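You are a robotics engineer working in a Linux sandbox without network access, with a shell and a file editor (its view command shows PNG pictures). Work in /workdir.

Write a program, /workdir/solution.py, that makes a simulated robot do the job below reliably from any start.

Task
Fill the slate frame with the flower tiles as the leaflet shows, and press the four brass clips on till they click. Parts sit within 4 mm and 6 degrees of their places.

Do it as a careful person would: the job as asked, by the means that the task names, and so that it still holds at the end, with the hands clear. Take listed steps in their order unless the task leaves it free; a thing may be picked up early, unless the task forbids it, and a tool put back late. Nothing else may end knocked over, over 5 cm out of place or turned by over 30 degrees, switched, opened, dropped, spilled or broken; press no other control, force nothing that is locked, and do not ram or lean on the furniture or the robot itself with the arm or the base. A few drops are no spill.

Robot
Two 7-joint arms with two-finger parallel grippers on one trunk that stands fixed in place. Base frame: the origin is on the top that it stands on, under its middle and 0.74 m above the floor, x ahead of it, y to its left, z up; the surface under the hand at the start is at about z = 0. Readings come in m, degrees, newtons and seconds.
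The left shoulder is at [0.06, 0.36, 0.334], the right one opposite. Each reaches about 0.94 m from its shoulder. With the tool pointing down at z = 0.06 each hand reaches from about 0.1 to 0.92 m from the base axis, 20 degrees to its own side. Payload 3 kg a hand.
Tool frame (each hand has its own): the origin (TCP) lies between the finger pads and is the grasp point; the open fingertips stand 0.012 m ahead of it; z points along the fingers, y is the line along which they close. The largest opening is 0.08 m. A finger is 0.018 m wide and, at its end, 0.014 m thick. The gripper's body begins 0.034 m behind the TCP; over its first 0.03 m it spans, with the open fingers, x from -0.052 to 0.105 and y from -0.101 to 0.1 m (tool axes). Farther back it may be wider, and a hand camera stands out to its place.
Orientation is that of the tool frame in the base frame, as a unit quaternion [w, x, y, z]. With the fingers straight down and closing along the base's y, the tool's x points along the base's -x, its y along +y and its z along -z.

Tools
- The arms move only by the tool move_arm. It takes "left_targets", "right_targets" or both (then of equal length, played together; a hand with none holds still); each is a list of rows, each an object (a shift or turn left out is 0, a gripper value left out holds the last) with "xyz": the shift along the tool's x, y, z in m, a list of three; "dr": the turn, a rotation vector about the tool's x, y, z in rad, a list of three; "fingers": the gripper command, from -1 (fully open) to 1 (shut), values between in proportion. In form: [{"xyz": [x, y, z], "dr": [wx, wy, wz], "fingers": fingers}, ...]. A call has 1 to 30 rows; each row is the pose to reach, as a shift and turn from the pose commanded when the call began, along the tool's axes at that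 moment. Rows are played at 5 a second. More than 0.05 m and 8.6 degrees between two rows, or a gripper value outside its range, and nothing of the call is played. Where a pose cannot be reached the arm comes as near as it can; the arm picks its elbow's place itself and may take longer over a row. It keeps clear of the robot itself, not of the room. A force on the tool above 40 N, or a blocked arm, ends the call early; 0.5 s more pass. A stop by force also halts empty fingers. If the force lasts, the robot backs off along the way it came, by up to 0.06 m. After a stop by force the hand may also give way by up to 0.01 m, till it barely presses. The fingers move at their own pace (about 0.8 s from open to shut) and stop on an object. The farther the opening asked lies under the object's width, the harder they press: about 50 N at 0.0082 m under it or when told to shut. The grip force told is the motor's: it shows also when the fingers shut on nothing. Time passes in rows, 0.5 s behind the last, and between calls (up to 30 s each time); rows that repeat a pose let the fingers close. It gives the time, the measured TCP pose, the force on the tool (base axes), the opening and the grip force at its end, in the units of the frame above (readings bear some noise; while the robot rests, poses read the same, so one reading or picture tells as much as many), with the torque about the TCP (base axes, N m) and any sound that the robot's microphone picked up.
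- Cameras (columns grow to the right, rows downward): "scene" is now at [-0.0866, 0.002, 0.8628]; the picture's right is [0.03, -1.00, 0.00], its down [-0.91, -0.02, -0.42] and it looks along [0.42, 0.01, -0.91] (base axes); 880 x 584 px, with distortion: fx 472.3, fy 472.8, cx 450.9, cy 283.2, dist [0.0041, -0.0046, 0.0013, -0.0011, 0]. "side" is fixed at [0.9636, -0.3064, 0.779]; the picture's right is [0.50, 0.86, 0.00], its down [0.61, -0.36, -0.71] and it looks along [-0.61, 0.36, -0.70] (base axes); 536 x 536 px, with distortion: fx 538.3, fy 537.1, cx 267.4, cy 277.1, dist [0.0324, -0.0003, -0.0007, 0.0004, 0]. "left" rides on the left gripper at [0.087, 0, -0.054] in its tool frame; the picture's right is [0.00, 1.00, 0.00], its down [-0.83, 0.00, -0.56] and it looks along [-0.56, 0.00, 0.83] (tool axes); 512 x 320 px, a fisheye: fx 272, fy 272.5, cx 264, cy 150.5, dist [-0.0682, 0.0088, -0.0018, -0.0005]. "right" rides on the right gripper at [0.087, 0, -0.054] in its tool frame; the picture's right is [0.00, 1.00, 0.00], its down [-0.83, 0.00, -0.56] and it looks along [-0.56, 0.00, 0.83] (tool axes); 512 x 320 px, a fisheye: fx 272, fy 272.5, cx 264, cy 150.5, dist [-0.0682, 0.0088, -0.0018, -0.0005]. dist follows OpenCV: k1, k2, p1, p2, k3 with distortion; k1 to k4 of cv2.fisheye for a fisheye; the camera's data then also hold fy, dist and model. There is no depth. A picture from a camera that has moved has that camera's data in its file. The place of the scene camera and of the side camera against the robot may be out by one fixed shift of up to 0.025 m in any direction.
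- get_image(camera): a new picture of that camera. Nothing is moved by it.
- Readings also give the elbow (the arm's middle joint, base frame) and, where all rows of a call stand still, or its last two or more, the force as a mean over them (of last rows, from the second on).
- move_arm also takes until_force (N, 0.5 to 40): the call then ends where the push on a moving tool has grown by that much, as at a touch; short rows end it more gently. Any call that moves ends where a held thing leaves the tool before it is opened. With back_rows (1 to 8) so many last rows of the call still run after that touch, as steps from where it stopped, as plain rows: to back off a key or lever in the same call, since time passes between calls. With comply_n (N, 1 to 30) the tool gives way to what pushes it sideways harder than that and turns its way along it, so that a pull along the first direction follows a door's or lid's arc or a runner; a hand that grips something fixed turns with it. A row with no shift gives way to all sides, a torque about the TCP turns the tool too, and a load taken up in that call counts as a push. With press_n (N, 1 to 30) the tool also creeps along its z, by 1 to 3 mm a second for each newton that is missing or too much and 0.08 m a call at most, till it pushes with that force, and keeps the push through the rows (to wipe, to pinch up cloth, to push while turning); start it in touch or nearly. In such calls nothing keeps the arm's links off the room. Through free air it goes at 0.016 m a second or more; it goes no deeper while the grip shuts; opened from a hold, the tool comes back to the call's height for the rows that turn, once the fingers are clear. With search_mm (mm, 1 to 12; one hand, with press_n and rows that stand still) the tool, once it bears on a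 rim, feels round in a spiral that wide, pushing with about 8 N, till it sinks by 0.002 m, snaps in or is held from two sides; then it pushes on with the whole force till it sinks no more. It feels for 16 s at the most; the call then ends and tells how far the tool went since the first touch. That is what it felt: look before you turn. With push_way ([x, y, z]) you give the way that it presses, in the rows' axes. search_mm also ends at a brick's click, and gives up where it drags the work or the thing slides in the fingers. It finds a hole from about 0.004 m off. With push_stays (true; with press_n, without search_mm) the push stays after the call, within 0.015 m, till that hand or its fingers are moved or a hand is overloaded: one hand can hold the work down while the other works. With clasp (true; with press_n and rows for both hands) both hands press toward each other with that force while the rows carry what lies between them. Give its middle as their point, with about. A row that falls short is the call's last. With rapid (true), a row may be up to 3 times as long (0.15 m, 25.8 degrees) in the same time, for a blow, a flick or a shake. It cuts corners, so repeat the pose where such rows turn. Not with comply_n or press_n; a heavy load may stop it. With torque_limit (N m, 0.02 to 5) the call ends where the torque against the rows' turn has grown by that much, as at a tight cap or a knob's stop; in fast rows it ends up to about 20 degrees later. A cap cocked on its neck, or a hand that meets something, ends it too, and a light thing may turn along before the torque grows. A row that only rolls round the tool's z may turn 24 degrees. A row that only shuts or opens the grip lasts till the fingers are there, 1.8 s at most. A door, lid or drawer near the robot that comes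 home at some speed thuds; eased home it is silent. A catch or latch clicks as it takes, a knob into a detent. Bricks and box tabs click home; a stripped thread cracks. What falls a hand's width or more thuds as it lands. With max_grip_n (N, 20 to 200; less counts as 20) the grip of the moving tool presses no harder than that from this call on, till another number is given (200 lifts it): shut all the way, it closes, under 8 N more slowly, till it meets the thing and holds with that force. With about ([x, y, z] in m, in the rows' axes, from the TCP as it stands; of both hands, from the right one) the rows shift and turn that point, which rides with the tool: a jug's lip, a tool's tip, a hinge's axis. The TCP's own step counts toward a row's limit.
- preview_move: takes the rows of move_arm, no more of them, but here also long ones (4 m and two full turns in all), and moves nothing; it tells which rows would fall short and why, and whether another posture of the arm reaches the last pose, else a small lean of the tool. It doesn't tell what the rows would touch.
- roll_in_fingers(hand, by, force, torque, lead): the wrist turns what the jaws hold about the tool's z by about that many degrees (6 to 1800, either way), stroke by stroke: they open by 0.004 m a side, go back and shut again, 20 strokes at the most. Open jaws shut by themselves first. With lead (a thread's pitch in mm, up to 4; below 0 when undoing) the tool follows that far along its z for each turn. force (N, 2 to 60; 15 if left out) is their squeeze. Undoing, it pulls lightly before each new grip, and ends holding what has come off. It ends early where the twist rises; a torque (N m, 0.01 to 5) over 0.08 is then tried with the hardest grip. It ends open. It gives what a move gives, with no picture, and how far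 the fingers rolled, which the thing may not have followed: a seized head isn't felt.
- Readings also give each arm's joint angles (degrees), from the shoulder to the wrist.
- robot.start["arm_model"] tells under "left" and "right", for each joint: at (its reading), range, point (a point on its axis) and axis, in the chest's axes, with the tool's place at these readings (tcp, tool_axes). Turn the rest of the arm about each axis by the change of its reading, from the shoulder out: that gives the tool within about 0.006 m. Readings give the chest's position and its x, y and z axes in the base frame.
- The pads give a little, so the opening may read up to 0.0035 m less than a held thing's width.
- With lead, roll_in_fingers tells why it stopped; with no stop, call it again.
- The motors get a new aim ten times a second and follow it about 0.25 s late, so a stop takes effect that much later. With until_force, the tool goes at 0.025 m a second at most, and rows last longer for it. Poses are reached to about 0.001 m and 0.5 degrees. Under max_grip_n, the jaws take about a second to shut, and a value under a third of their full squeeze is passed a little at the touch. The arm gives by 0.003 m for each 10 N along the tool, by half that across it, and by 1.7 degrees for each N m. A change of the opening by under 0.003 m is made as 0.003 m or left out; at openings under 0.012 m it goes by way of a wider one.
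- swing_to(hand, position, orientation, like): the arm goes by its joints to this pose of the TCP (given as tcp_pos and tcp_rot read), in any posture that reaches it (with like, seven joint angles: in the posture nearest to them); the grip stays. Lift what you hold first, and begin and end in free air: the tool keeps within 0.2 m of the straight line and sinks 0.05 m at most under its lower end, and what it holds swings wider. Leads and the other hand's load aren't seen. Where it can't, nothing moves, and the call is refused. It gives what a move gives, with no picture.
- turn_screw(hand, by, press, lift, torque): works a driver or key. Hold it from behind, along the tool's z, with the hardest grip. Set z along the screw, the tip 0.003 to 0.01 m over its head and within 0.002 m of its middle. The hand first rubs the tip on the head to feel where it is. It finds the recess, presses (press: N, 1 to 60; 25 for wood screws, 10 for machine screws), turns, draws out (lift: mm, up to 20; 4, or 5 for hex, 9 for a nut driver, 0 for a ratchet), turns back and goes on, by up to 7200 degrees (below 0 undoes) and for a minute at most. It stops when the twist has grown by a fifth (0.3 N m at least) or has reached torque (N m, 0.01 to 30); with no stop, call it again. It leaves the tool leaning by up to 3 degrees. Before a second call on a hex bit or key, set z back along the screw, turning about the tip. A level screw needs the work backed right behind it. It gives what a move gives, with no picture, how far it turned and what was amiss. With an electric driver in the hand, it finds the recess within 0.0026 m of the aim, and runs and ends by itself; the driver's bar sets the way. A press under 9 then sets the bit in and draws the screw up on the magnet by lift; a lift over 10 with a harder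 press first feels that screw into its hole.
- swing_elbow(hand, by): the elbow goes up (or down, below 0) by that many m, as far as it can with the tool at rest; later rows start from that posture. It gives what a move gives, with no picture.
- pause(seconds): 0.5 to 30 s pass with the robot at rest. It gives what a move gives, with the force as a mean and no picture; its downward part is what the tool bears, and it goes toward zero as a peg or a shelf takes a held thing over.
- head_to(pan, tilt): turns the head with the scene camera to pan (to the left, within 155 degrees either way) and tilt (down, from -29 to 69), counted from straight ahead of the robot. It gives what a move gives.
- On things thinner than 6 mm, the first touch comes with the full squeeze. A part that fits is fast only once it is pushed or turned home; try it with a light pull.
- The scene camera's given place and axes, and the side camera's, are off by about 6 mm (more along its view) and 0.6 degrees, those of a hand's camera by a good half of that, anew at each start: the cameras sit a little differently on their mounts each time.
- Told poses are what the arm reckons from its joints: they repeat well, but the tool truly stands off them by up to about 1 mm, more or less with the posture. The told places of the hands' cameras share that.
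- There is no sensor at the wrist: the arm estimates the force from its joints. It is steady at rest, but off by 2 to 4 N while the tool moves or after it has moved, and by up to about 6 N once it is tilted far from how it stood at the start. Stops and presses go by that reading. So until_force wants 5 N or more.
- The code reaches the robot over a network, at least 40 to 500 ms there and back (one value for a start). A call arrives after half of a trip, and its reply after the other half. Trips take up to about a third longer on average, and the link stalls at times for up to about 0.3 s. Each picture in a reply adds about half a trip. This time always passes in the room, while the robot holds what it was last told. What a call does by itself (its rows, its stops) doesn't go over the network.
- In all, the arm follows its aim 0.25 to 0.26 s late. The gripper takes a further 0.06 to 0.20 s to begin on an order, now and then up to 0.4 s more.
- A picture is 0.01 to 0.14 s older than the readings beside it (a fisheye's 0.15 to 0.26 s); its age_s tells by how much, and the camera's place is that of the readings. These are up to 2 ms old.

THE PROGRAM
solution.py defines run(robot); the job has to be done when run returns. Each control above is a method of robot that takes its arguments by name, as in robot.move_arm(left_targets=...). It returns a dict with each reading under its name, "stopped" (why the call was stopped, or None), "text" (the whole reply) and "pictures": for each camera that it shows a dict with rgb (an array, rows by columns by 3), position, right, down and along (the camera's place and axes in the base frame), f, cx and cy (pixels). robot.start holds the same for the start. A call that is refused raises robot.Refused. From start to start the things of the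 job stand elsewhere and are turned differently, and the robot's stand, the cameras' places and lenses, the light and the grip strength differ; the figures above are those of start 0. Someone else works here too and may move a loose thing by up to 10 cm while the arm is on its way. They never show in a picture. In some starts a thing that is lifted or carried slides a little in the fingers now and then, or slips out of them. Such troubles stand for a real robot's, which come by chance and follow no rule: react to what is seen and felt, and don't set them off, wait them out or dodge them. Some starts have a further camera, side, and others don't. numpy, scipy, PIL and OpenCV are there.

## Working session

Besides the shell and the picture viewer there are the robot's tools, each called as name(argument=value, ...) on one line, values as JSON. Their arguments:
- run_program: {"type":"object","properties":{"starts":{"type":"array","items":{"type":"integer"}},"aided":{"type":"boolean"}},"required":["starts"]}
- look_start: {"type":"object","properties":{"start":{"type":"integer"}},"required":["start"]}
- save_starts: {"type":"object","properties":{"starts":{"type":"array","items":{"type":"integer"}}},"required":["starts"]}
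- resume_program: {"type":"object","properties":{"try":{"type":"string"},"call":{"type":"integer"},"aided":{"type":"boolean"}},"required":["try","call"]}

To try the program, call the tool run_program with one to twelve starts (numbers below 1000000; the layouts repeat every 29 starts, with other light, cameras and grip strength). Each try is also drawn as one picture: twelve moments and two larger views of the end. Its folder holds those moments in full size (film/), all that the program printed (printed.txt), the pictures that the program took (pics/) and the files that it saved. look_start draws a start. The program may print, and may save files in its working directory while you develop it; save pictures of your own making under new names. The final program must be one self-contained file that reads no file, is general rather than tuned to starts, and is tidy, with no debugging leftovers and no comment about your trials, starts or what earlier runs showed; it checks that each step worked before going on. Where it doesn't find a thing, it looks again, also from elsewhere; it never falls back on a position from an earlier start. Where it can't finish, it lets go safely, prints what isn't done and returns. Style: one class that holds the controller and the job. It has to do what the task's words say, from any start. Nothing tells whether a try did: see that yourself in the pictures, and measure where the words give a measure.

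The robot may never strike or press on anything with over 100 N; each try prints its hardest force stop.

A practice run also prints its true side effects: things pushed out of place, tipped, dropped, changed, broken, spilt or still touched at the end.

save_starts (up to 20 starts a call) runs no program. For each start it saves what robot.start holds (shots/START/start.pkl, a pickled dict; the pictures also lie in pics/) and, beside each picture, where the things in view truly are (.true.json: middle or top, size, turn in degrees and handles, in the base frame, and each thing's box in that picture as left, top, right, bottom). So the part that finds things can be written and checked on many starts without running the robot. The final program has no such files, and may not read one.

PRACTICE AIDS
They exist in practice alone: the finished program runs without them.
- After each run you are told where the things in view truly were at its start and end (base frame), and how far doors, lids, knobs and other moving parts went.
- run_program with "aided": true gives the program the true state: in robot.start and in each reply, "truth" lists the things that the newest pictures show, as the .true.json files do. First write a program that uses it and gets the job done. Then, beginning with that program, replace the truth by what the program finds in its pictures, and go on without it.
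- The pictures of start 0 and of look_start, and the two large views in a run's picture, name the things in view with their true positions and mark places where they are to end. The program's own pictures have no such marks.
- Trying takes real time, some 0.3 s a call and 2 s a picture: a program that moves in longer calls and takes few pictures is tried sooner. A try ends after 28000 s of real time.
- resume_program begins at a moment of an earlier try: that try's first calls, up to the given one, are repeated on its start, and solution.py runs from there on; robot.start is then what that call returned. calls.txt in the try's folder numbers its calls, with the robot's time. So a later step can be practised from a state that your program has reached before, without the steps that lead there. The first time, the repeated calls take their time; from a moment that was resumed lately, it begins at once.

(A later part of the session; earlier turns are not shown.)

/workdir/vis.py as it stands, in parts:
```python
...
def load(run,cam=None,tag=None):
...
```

View /workdir/v/a.png

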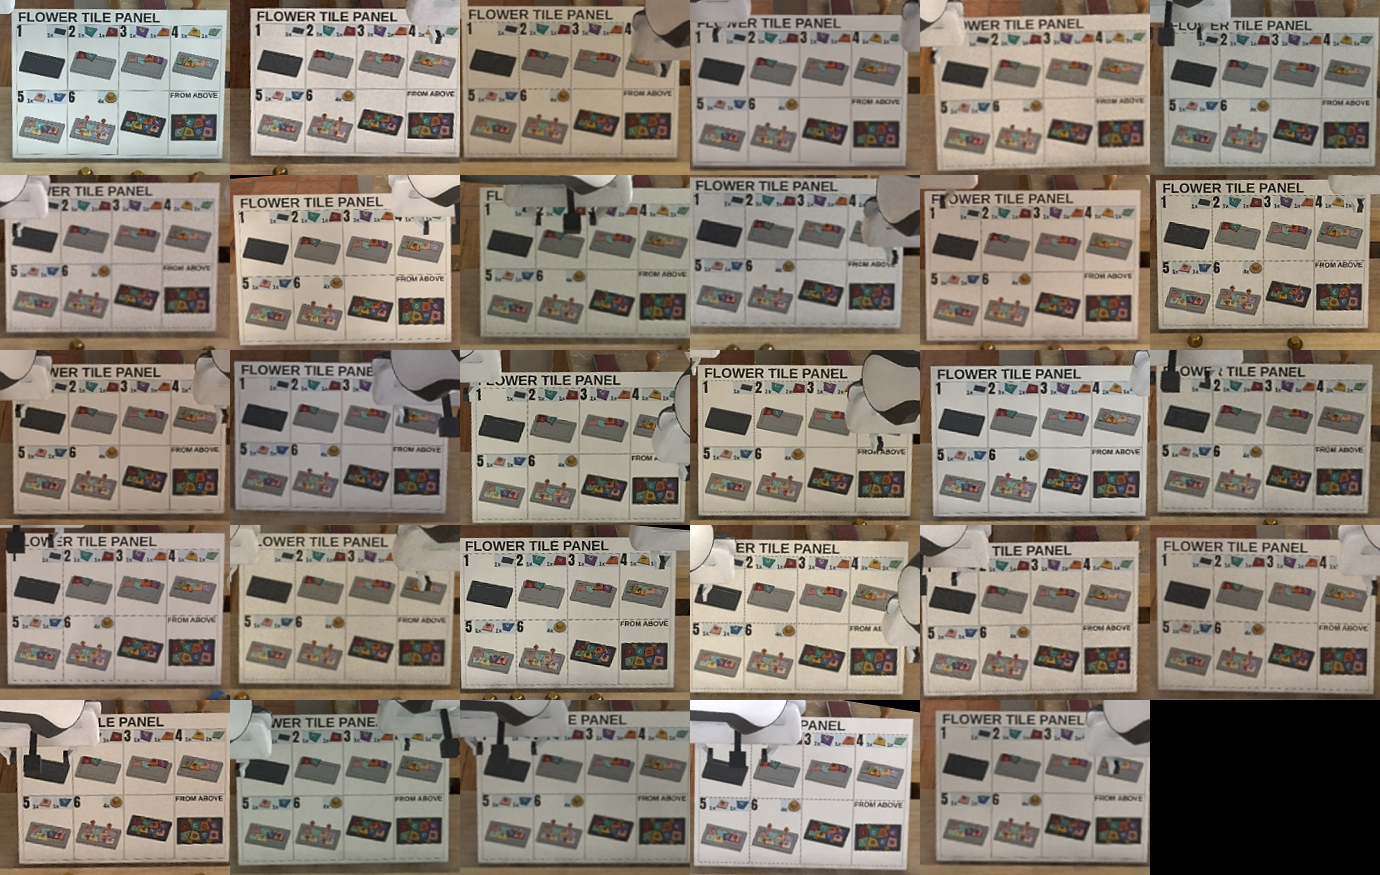

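```bash
cd /workdir; mkdir -p src
cat > src/a_head.py <<'E'
"""Fill the slate frame with the eight flower tiles and press the four brass clips on.

Poses are 4 x 4 matrices in the base frame. A part's own origin lies on its underside: under the
knob of a tile, under the middle of a clip or of the frame. Lengths are in metres.
"""
from types import SimpleNamespace

import cv2
import numpy as np
from scipy.spatial.transform import Rotation

HANDS = ("left", "right")

# The leaflet's view from above: where the joints between the tiles meet, in the frame's axes.
TOP_NODES = [(-.112, .056), (-.063, .056), (.008, .056), (.050, .056), (.112, .056)]
MID_NODES = [(-.112, -.009), (-.049, .008), (-.006, -.008), (.063, .007), (.112, -.002)]
LOW_NODES = [(-.112, -.056), (-.064, -.056), (.011, -.056), (.049, -.056), (.112, -.056)]
ROWS = ((("red", "teal", "orange", "purple"), MID_NODES, TOP_NODES),
        (("green", "yellow", "blue", "pink"), LOW_NODES, MID_NODES))
CELLS = {name: np.array([low[i], low[i + 1], top[i + 1], top[i]])
         for names, low, top in ROWS for i, name in enumerate(names)}
TILE_ORDER = ("teal", "red", "purple", "orange", "yellow", "green", "pink", "blue")
PINS = [(-.056, .064), (.056, .064), (-.056, -.064), (.056, -.064)]

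FRAME_HALF, RECESS_HALF = np.array([.134, .080]), np.array([.112, .056])
FLOOR, RIM, PIN_TOP = .016, .024, .033
TILE_PLAY, TILE_THICK, TILE_HEIGHT = .00045, .008, .032
KNOB_RADIUS, FLOWER_RADIUS = .009, .014
BRIM_RADIUS, BRIM_THICK, HAT_RADIUS, CLIP_HEIGHT = .015, .003, .008, .016

FULL_OPENING, FINGER_TIP = .080, .012
UP = np.array([0., 0., 1.])


# ---------------------------------------------------------------------------------- geometry

def turn(vector):
    """The rotation matrix of a rotation vector."""
    return cv2.Rodrigues(np.asarray(vector, float))[0]


def pose(position=(0, 0, 0), rotation=None):
    result = np.eye(4)
    result[:3, 3] = position
    if rotation is not None:
        result[:3, :3] = rotation
    return result


def level(position, yaw=0.):
    """An upright pose, turned by yaw degrees."""
    return pose(position, turn(UP * np.radians(yaw)))


def pointing(yaw, lean=0.):
    """The tool's axes: fingers down, camera facing yaw, fingertips leaning toward the camera."""
    return turn(UP * np.radians(yaw)) @ turn([0, np.radians(lean), 0]) @ np.diag([-1., 1., -1.])


def raised(start, height):
    return pose(UP * height) @ start


def apply(transform, points):
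    return np.asarray(points) @ transform[:3, :3].T + transform[:3, 3]


def inverse(transform):
    return pose(-transform[:3, 3] @ transform[:3, :3], transform[:3, :3].T)


def nudged(start, step):
    """A pose after a shift and a turn (six numbers) in its own axes."""
    return start @ pose(step[:3], turn(step[3:]))


def difference(start, end):
    """The six numbers that nudge start to end."""
    change = inverse(start) @ end
    return np.r_[change[:3, 3], Rotation.from_matrix(change[:3, :3]).as_rotvec()]


def yaw_of(transform):
    return np.degrees(np.arctan2(transform[1, 0], transform[0, 0]))


def tilt_of(transform):
    return np.degrees(np.arccos(np.clip(transform[2, 2], -1, 1)))


def apart(a, b):
    """The horizontal distance between two poses."""
    return np.linalg.norm(a[:2, 3] - b[:2, 3])


def side_normals(polygon):
    """The outward normals of a counter-clockwise polygon's sides."""
    sides = np.roll(polygon, -1, 0) - polygon
    return np.c_[sides[:, 1], -sides[:, 0]] / np.linalg.norm(sides, axis=1)[:, None]


def shrunk(polygon, by):
    normals = side_normals(polygon)
    levels = (normals * polygon).sum(1) - by
    return np.array([np.linalg.solve(normals[[i - 1, i]], levels[[i - 1, i]])
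                     for i in range(len(polygon))])


def outside(polygon, points):
    """How far points lie outside a convex polygon; below zero inside."""
    normals = side_normals(polygon)
    return (np.asarray(points)[..., :2] @ normals.T - (normals * polygon).sum(1)).max(-1)


def rectangle(half):
    return half * np.array([(-1, -1), (1, -1), (1, 1), (-1, 1)])


def circle(radius, count):
    angles = np.arange(count) * 2 * np.pi / count
    return radius * np.c_[np.cos(angles), np.sin(angles)]


def at_height(points, z):
    return np.c_[points, np.full(len(points), z)]


def centroid(polygon):
    moments = cv2.moments(polygon.astype(np.float32))
    return np.array([moments["m10"], moments["m01"]]) / moments["m00"]


def segment_distance(points, start, end):
    way = np.subtract(end, start)
    share = np.clip((points - start) @ way / (way @ way), 0, 1)
    return np.linalg.norm(points - start - share[:, None] * way, axis=1)


KNOBS = {name: centroid(cell) for name, cell in CELLS.items()}
OUTLINES = {name: shrunk(cell, TILE_PLAY) - KNOBS[name] for name, cell in CELLS.items()}
OUTLINES["frame"] = rectangle(FRAME_HALF)
OUTLINES["clip"] = circle(BRIM_RADIUS, 24)
E
cat > t7.py <<'E'
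from vis import *; import pickle
C=pickle.load(open('cal.pkl','rb'))
V=load('008_start3','right',['frame','orange'])
S=pickle.load(open('runs/008_start3/log.pkl','rb'))
import json
p=pickle.load(open('shots/0/start.pkl','rb'))['pictures']
I=[]
for c,k,box in(('side',3,(90,20,240,250)),('scene',3,(385,354,535,584))):
    q=p[c]; im=cv2.resize(q['rgb'][box[1]:box[3],box[0]:box[2],::-1],None,fx=k,fy=k,interpolation=cv2.INTER_CUBIC)
    def pr(P):
        a=(np.array(P)-q['position'])@np.array([q['right'],q['down'],q['along']]).T
        return tuple(np.rint((a[:2]/a[2]*q['f']+[q['cx'],q['cy']]-box[:2]+.5)*k).astype(int))
    for z in(0,.05,.1,.15,.2,.3,.4,.5):
        for x in(-.05,0,.05): cv2.circle(im,pr([x,0,z]),3,(0,0,255) if x else (0,255,0),-1)
    for t in np.linspace(0,6.28,30): cv2.circle(im,pr([.06*np.cos(t),.06*np.sin(t),0]),2,(255,0,0),-1)
    I.append(im)
q=p['side'];box=(230,0,400,230);k=3
im=cv2.resize(q['rgb'][box[1]:box[3],box[0]:box[2],::-1],None,fx=k,fy=k,interpolation=cv2.INTER_CUBIC)
for z,r in((0,.08),(.15,.06),(.333,.06)):
  for t in np.linspace(0,6.28,30): cv2.circle(im,pr([.06+r*np.cos(t),.36+r*np.sin(t),z]),2,(255,0,0),-1)
cv2.imwrite('v/a.png',np.hstack(I+[im]))
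E
python3 t7.py
```

```text
(no output)
```

View /workdir/v/a.png

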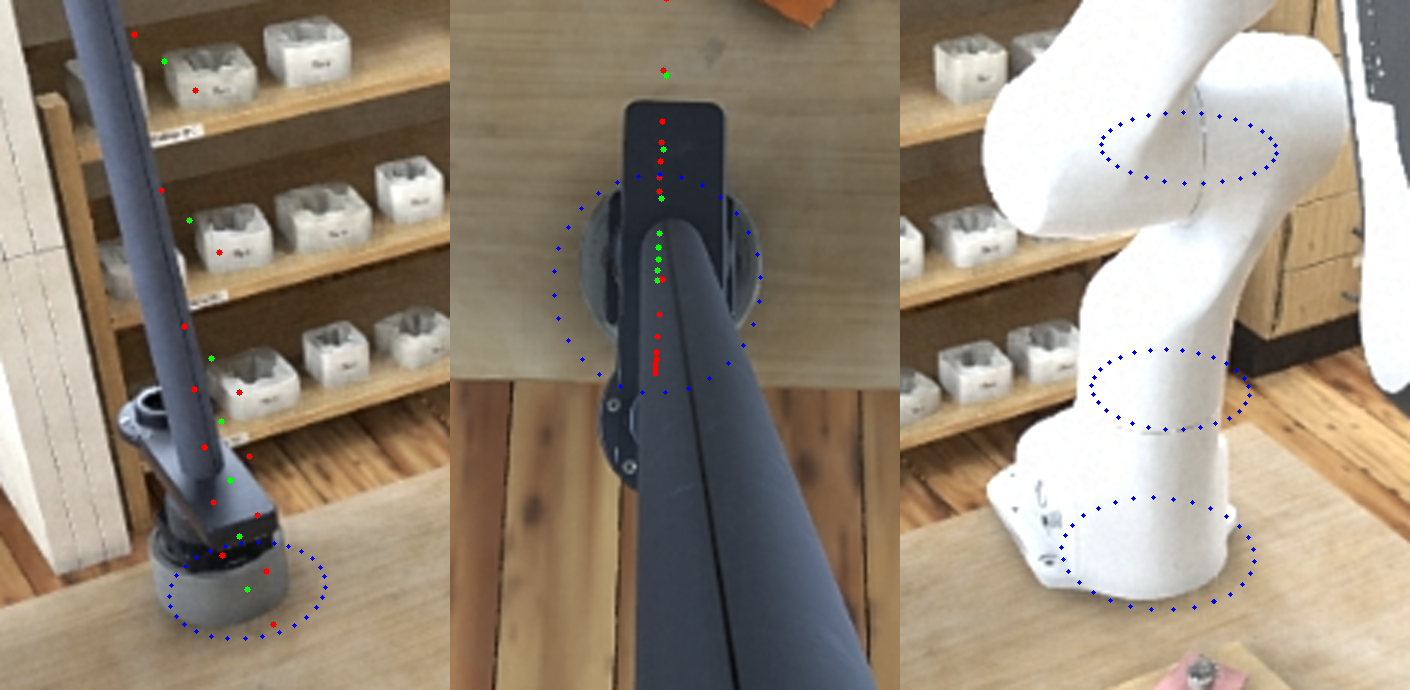

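```bash
cd /workdir && ls -la && ls src runs && cat src/a_head.py
```

```text
total 96
drwxr-xr-x  9 agent agent 4096 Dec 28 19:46 .
drwxr-xr-x 22 root  root  4096 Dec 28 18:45 ..
drwxr-xr-x  2 agent agent 4096 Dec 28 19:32 __pycache__
-rw-r--r--  1 agent agent 1874 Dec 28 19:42 cal.pkl
-rw-r--r--  1 agent agent 3661 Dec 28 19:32 dev.py
-rw-r--r--  1 agent agent 2476 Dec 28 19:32 kin.py
drwxr-xr-x  2 agent agent 4096 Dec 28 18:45 pics
drwxr-xr-x 10 agent agent 4096 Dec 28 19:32 runs
drwxr-xr-x 42 agent agent 4096 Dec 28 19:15 shots
-rw-r--r--  1 agent agent 1786 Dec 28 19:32 solution.py
drwxr-xr-x  2 agent agent 4096 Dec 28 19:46 src
drwxr-xr-x  3 agent agent 4096 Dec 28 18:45 start0
-rw-r--r--  1 agent agent  747 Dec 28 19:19 t1.py
-rw-r--r--  1 agent agent 1038 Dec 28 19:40 t2.py
-rw-r--r--  1 agent agent 3145 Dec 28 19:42 t3.py
-rw-r--r--  1 agent agent 3053 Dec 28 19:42 t4.py
-rw-r--r--  1 agent agent 1399 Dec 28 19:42 t5.py
-rw-r--r--  1 agent agent 2113 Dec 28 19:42 t6.py
-rw-r--r--  1 agent agent 1205 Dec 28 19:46 t7.py
-rw-r--r--  1 agent agent 6752 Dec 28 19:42 tiles.pkl
drwxr-xr-x  2 agent agent 4096 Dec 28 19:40 v
-rw-r--r--  1 agent agent 3734 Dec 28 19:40 vis.py
runs:
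003_start22
004_start0
005_start0
006_start0
007_start26
007_start7
008_start3
008_start7

src:
a_head.py
"""Fill the slate frame with the eight flower tiles and press the four brass clips on.

Poses are 4 x 4 matrices in the base frame. A part's own origin lies on its underside: under the
knob of a tile, under the middle of a clip or of the frame. Lengths are in metres.
"""
from types import SimpleNamespace

import cv2
import numpy as np
from scipy.spatial.transform import Rotation

HANDS = ("left", "right")

# The leaflet's view from above: where the joints between the tiles meet, in the frame's axes.
TOP_NODES = [(-.112, .056), (-.063, .056), (.008, .056), (.050, .056), (.112, .056)]
MID_NODES = [(-.112, -.009), (-.049, .008), (-.006, -.008), (.063, .007), (.112, -.002)]
LOW_NODES = [(-.112, -.056), (-.064, -.056), (.011, -.056), (.049, -.056), (.112, -.056)]
ROWS = ((("red", "teal", "orange", "purple"), MID_NODES, TOP_NODES),
        (("green", "yellow", "blue", "pink"), LOW_NODES, MID_NODES))
CELLS = {name: np.array([low[i], low[i + 1], top[i + 1], top[i]])
         for names, low, top in ROWS for i, name in enumerate(names)}
TILE_ORDER = ("teal", "red", "purple", "orange", "yellow", "green", "pink", "blue")
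PINS = [(-.056, .064), (.056, .064), (-.056, -.064), (.056, -.064)]

FRAME_HALF, RECESS_HALF = np.array([.134, .080]), np.array([.112, .056])
FLOOR, RIM, PIN_TOP = .016, .024, .033
TILE_PLAY, TILE_THICK, TILE_HEIGHT = .00045, .008, .032
KNOB_RADIUS, FLOWER_RADIUS = .009, .014
BRIM_RADIUS, BRIM_THICK, HAT_RADIUS, CLIP_HEIGHT = .015, .003, .008, .016

FULL_OPENING, FINGER_TIP = .080, .012
UP = np.array([0., 0., 1.])


# ---------------------------------------------------------------------------------- geometry

def turn(vector):
    """The rotation matrix of a rotation vector."""
    return cv2.Rodrigues(np.asarray(vector, float))[0]


def pose(position=(0, 0, 0), rotation=None):
    result = np.eye(4)
    result[:3, 3] = position
    if rotation is not None:
        result[:3, :3] = rotation
    return result


def level(position, yaw=0.):
    """An upright pose, turned by yaw degrees."""
    return pose(position, turn(UP * np.radians(yaw)))


def pointing(yaw, lean=0.):
    """The tool's axes: fingers down, camera facing yaw, fingertips leaning toward the camera."""
    return turn(UP * np.radians(yaw)) @ turn([0, np.radians(lean), 0]) @ np.diag([-1., 1., -1.])


def raised(start, height):
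    return pose(UP * height) @ start


def apply(transform, points):
    return np.asarray(points) @ transform[:3, :3].T + transform[:3, 3]


def inverse(transform):
    return pose(-transform[:3, 3] @ transform[:3, :3], transform[:3, :3].T)


def nudged(start, step):
    """A pose after a shift and a turn (six numbers) in its own axes."""
    return start @ pose(step[:3], turn(step[3:]))


def difference(start, end):
    """The six numbers that nudge start to end."""
    change = inverse(start) @ end
    return np.r_[change[:3, 3], Rotation.from_matrix(change[:3, :3]).as_rotvec()]


def yaw_of(transform):
    return np.degrees(np.arctan2(transform[1, 0], transform[0, 0]))


def tilt_of(transform):
    return np.degrees(np.arccos(np.clip(transform[2, 2], -1, 1)))


def apart(a, b):
    """The horizontal distance between two poses."""
    return np.linalg.norm(a[:2, 3] - b[:2, 3])


def side_normals(polygon):
    """The outward normals of a counter-clockwise polygon's sides."""
    sides = np.roll(polygon, -1, 0) - polygon
    return np.c_[sides[:, 1], -sides[:, 0]] / np.linalg.norm(sides, axis=1)[:, None]


def shrunk(polygon, by):
    normals = side_normals(polygon)
    levels = (normals * polygon).sum(1) - by
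    return np.array([np.linalg.solve(normals[[i - 1, i]], levels[[i - 1, i]])
                     for i in range(len(polygon))])


def outside(polygon, points):
    """How far points lie outside a convex polygon; below zero inside."""
    normals = side_normals(polygon)
    return (np.asarray(points)[..., :2] @ normals.T - (normals * polygon).sum(1)).max(-1)


def rectangle(half):
    return half * np.array([(-1, -1), (1, -1), (1, 1), (-1, 1)])


def circle(radius, count):
    angles = np.arange(count) * 2 * np.pi / count
    return radius * np.c_[np.cos(angles), np.sin(angles)]


def at_height(points, z):
    return np.c_[points, np.full(len(points), z)]


def centroid(polygon):
    moments = cv2.moments(polygon.astype(np.float32))
    return np.array([moments["m10"], moments["m01"]]) / moments["m00"]


def segment_distance(points, start, end):
    way = np.subtract(end, start)
    share = np.clip((points - start) @ way / (way @ way), 0, 1)
    return np.linalg.norm(points - start - share[:, None] * way, axis=1)


KNOBS = {name: centroid(cell) for name, cell in CELLS.items()}
OUTLINES = {name: shrunk(cell, TILE_PLAY) - KNOBS[name] for name, cell in CELLS.items()}
OUTLINES["frame"] = rectangle(FRAME_HALF)
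OUTLINES["clip"] = circle(BRIM_RADIUS, 24)
```

```bash
cd /workdir && cat dev.py kin.py vis.py
```

```text
import numpy as np, pickle
from scipy.spatial.transform import Rotation as Ro
def q2R(q): return Ro.from_quat([q[1],q[2],q[3],q[0]]).as_matrix()
DOWN=np.diag([-1.,1,-1])
def Rz(d): return Ro.from_euler('z',d,degrees=True).as_matrix()
def Ry(d): return Ro.from_euler('y',d,degrees=True).as_matrix()
class D:
    def __init__(s,robot):
        s.r=robot; s.st=dict(robot.start); s.log=[]
    def upd(s,o):
        s.st.update(o); return o
    def pose(s,h): return np.array(s.st[h+'_tcp_pos']),q2R(s.st[h+'_tcp_rot'])
    def go(s,h,p,R=None,f=None,step=0.04,**k):
        p0,R0=s.pose(h)
        if R is None:R=R0
        d=R0.T@(np.array(p)-p0); w=Ro.from_matrix(R0.T@R).as_rotvec()
        n=int(max(1,np.ceil(np.linalg.norm(d)/step),np.ceil(np.degrees(np.linalg.norm(w))/8)))
        rows=[{'xyz':list(d*i/n),'dr':list(w*i/n)} for i in range(1,n+1)]
        if f is not None:
            for r in rows:r['fingers']=f
        o=s.upd(s.r.move_arm(**{h+'_targets':rows},**k))
        print(h,np.round(p,4),o[h+'_tcp_pos'],o['stopped'],list(o.get('pictures',{})))
        return o
    def pic(s,c,tag=''):
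        o=s.r.get_image(camera=c)
        s.log.append(dict(tag=tag,cam=c,pic=o['pictures'][c],st={k:v for k,v in s.st.items() if k not in('pictures','truth')},truth=o.get('truth')))
        return o
    def save(s): pickle.dump(s.log,open('log.pkl','wb'))
BASE={'left':np.array([.06,.36]),'right':np.array([.06,-.36])}
def polar(h,p):
    v=np.array(p[:2])-BASE[h]; return np.hypot(*v),np.degrees(np.arctan2(v[1],v[0]))
def wrap(a,c=0): return (a-c+180)%360-180+c
def fly(d,h,p,yaw,lean=0,f=None):
    p0,R0=d.pose(h); mid=45 if h=='right' else -45
    r0,b0=polar(h,p0); r1,b1=polar(h,p)
    y0=np.degrees(np.arctan2(-R0[0,1],R0[1,1])); l0=np.degrees(np.arcsin(R0[2,0]))
    y0=b0+wrap(y0-b0,mid); y1=b1+wrap(yaw-b1,mid)
    n=int(max(1,np.ceil(max(np.hypot(np.hypot(r1-r0,max(r0,r1)*np.radians(b1-b0)),p[2]-p0[2])/0.04,np.hypot(y1-y0,lean-l0)/8))))
    W=[]
    for i in range(1,n+1):
        t=i/n; r=r0+(r1-r0)*t; b=np.radians(b0+(b1-b0)*t)
        W.append((np.r_[BASE[h]+r*np.array([np.cos(b),np.sin(b)]),p0[2]+(p[2]-p0[2])*t],Rz(y0+(y1-y0)*t)@Ry(l0+(lean-l0)*t)@DOWN))
    while W:
        C,W=W[:30],W[30:]; p0,R0=d.pose(h)
        rows=[{'xyz':list(R0.T@(a-p0)),'dr':list(Ro.from_matrix(R0.T@R).as_rotvec())} for a,R in C]
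        if f is not None:
            for r in rows:r['fingers']=f
        t=d.r.preview_move(**{h+'_targets':rows})['text']
        if 'short' in t: print('SKIP',h,p,yaw,t); return False
        if not W and len(rows)<30: rows.append(rows[-1])
        o=d.upd(d.r.move_arm(**{h+'_targets':rows}))
        if o['stopped']: print('STOP',o['stopped'])
    return True
def truth(d,n):
    return [t for t in d.T if t['name'].startswith(n)]
from kin import Arm
def R2q(R):
    x,y,z,w=Ro.from_matrix(R).as_quat(); return [w,x,y,z]
def swing(d,h,p,yaw,lean=0):
    if not hasattr(d,'A'): d.A={k:Arm(d.r.start['arm_model'][k],np.array(d.r.start['chest position'])) for k in BASE}
    p=np.array(p,float); R=Rz(yaw)@Ry(lean)@DOWN; Q=d.A[h].posture(p,R)
    if not Q: print('NOIK',h,p,yaw,lean); return False
    t0=d.st['time_s']; q0=d.st[h+'_joint angles']
    try: o=d.upd(d.r.swing_to(hand=h,position=list(p),orientation=R2q(R),like=list(np.degrees(Q[0]))))
    except d.r.Refused as e: print('REF',h,p,round(yaw),lean,e); return False
    P,B=d.pose(h)
    print(h,'dt %.1f dq %d'%(o['time_s']-t0,np.abs(np.array(q0)-o[h+'_joint angles']).max()),'qerr',np.round(o[h+'_joint angles']-np.degrees(Q[0])).astype(int),'perr',np.round(1000*(P-p),1),'%.2f'%np.degrees(Ro.from_matrix(B.T@R).magnitude()),o['stopped'])
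    return True
import numpy as np
from scipy.spatial.transform import Rotation as Ro
def rot(w):
    t=np.sqrt(w@w)
    if t<1e-12: return np.eye(3)
    x,y,z=w/t; K=np.array([[0,-z,y],[z,0,-x],[-y,x,0]])
    return np.eye(3)+np.sin(t)*K+(1-np.cos(t))*K@K
class Arm:
    def __init__(s,m,chest):
        s.q0=np.radians(m['at']); s.lim=np.radians(m['range'])
        s.pt=np.array(m['point'])+chest; s.ax=np.array(m['axis']); s.ax/=np.linalg.norm(s.ax,axis=1)[:,None]
        s.tcp=np.array(m['tcp'])+chest; s.R=np.array(m['tool_axes']).T
    def fk(s,q):
        R=np.eye(3); t=np.zeros(3); P=[];A=[]
        for i in range(7):
            P.append(R@s.pt[i]+t);A.append(R@s.ax[i])
            Q=rot(s.ax[i]*(q[i]-s.q0[i])); t=t+R@(s.pt[i]-Q@s.pt[i]); R=R@Q
        return R@s.tcp+t,R@s.R,np.array(P),np.array(A)
    def ik(s,p,R,q,it=60,m=0.03):
        q=np.array(q,float)
        for _ in range(it):
            a,B,P,A=s.fk(q)
            e=np.r_[p-a,0.3*Ro.from_matrix(R@B.T).as_rotvec()]
            if np.linalg.norm(e)<3e-4: return q
            J=np.vstack([np.cross(A,a-P).T,0.3*A.T])
            for k in range(3):
                dq=J.T@np.linalg.solve(J@J.T+1e-4*np.eye(6),e)
                bad=((q<=s.lim[:,0]+m)&(dq<0))|((q>=s.lim[:,1]-m)&(dq>0))
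                if not bad.any():break
                J[:,bad]=0
            dq*=min(1,0.4/max(1e-9,np.abs(dq).max()))
            q=np.clip(q+dq,s.lim[:,0]+m,s.lim[:,1]-m)
        return None
    def posture(s,p,R):
        out=[]
        v=p[:2]-s.pt[0,:2]; b=np.arctan2(v[1],v[0])
        q=np.radians([0,10,0,130,0,40,0.]); q[0]=b*s.ax[0,2]
        _,B,_,A=s.fk(q); x=B.T@R[:,0]; q[6]=np.arctan2(x[1],x[0])*(A[6]@B[:,2])
        for t in (0,-2*np.pi,2*np.pi):
            if not s.lim[6,0]-.5<q[6]+t<s.lim[6,1]+.5: continue
            u=q.copy(); u[6]+=t
            for it in range(80):
                a,B,P,A=s.fk(u)
                e=np.r_[p-a,0.3*Ro.from_matrix(R@B.T).as_rotvec()]
                J=np.vstack([np.cross(A,a-P).T,0.3*A.T])
                g=np.zeros((2,7)); g[0,2]=g[1,4]=1
                Ji=J.T@np.linalg.inv(J@J.T+1e-5*np.eye(6)); n=np.linalg.svd(J)[2][-1]
                dq=Ji@e; gn=g@n
                dq=dq-n*(gn@(g@(u+dq)))/(gn@gn+0.02)
                if np.linalg.norm(e)<2e-4 and np.abs(dq).max()<.01: break
                u=u+dq*min(1,0.4/np.abs(dq).max())
            else: continue
            if (u>s.lim[:,0]+.02).all() and (u<s.lim[:,1]-.02).all(): out.append(u)
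        return out
import numpy as np, cv2
from kin import rot
from dev import q2R
class View:
    def __init__(s,pic,tool=None):
        s.rgb=pic['rgb']; s.f=np.array([pic['f'],pic.get('fy',pic['f'])]); s.c=np.array([pic['cx'],pic['cy']])
        s.k=np.array(pic['dist']); s.fish=pic['model']=='fisheye'
        s.p0=np.array(pic['position'],float); u,_,v=np.linalg.svd(np.array([pic['right'],pic['down'],pic['along']]).T); s.R0=u@v
        s.fix(np.zeros(6))
        L=np.log(s.rgb.astype(np.float32)+12)
        s.feat=np.dstack([L[...,0]-L[...,1],L[...,1]-L[...,2],L.mean(2)])
    def fix(s,x):
        s.p=s.p0+s.R0@x[:3]; s.R=s.R0@rot(x[3:6]); s.ds=1+x[6] if len(x)>6 else 1; s.dc=x[7:9] if len(x)>7 else 0
        s.dk=np.r_[x[9],0,0,0] if len(x)>9 else 0
    def project(s,P):
        q=(P-s.p)@s.R; r=np.hypot(q[...,0],q[...,1])+1e-12
        t=np.arctan2(r,q[...,2]); k=s.k+s.dk; t2=t*t
        d=t*(1+t2*(k[0]+t2*(k[1]+t2*(k[2]+t2*k[3]))))
        return q[...,:2]*(d/r)[...,None]*s.f*s.ds+s.c+s.dc
    def rays(s,uv):
        m=(np.asarray(uv,float)-s.c)/s.f; d=np.hypot(m[...,0],m[...,1])+1e-12; t=d.copy(); k=s.k
        for _ in range(8): t2=t*t; t=d/(1+t2*(k[0]+t2*(k[1]+t2*(k[2]+t2*k[3]))))
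        return np.concatenate([m*(np.sin(t)/d)[...,None],np.cos(t)[...,None]],-1)@s.R.T
    def on_plane(s,uv,z):
        r=s.rays(uv); return s.p+r*((z-s.p[2])/r[...,2])[...,None]
    def sample(s,img,uv,interp=cv2.INTER_LINEAR):
        uv=uv.astype(np.float32); return cv2.remap(img,uv[...,0],uv[...,1],interp)
def finger_mask(v,tp,tR,w,grow=0.003):
    m=np.zeros(v.rgb.shape[:2],np.uint8)
    for s in (-1,1):
        for (z0,z1,x,o) in ((-.008,.012,.009,.014),(-.034,-.008,.011,.028)):
            P=np.array([[a*(x+grow),s*(w/2+b),z] for a in(-1,1) for b in np.linspace(-grow,o+grow,4) for z in np.linspace(z0-grow,z1+grow,4)])
            cv2.fillConvexPoly(m,cv2.convexHull(v.project(tp+P@tR.T).astype(np.int32)),1)
    P=np.array([[.022,y,-.031] for y in np.linspace(-.11,.11,21)]+[[.022,y,-.08] for y in np.linspace(.11,-.11,21)])
    cv2.fillPoly(m,[v.project(tp+P@tR.T).astype(np.int32)],1)
    Y,X=np.mgrid[:m.shape[0],:m.shape[1]]
    m[np.hypot((X-v.c[0])/v.f[0],(Y-v.c[1])/v.f[1])>.97]=1
    m[:3]=m[-3:]=1;m[:,:3]=m[:,-3:]=1
    return m
def edges(v,P,T,O,W,wl=1.,img=None,want=None):
    """P points, T tangents, O outward dirs; returns uv found, normal, strength"""
    uv=v.project(P); t=v.project(P+1e-4*T)-uv; t/=np.linalg.norm(t,axis=1)[:,None]
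    n=np.c_[-t[:,1],t[:,0]]; n*=np.sign(((v.project(P+1e-4*O)-uv)*n).sum(1))[:,None]
    s=np.arange(-W-1.5,W+1.6,.5)
    img=v.rgb.astype('f4') if img is None else img
    pr=sum(v.sample(img,uv[:,None]+s[:,None]*n[:,None]+k*t[:,None],cv2.INTER_CUBIC) for k in(-1,0,1))/3
    if pr.ndim==2: pr=pr[...,None]
    g=pr[:,4:]-pr[:,:-4]
    g=np.linalg.norm(g,axis=2) if want is None else np.maximum((g*np.asarray(want).reshape(-1,1,g.shape[2])).sum(2),0)
    s=s[2:-2]; i=1+np.argmax((g*np.exp(-.5*(s/W)**2))[:,1:-1],1); r=np.arange(len(P))
    a,b,c=g[r,i-1],g[r,i],g[r,i+1]; ok=(b>=a)&(b>=c)
    off=s[i]+.25*np.clip((a-c)/np.minimum(a-2*b+c,-1e-6),-1,1)
    h,w=v.mask.shape; u=np.rint(uv).astype(int)
    ok&=v.mask[np.clip(u[:,1],0,h-1),np.clip(u[:,0],0,w-1)]==0
    return uv+off[:,None]*n,n,b*ok
def load(run,cam=None,tag=None):
    import pickle
    V=[]
    for l in pickle.load(open(f'/workdir/runs/{run}/log.pkl','rb')):
        h=l['cam']
        if h=='scene' or (cam and h!=cam) or (tag and l['tag'] not in tag): continue
        v=View(l['pic']); v.tag=l['tag']; v.cam=h; v.truth=l['truth']; v.tp=np.array(l['st'][h+'_tcp_pos']); v.tR=q2R(l['st'][h+'_tcp_rot']); v.w=l['st'][h+'_grip_width']
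        v.mask=finger_mask(v,v.tp,v.tR,v.w); V.append(v)
    return V
```

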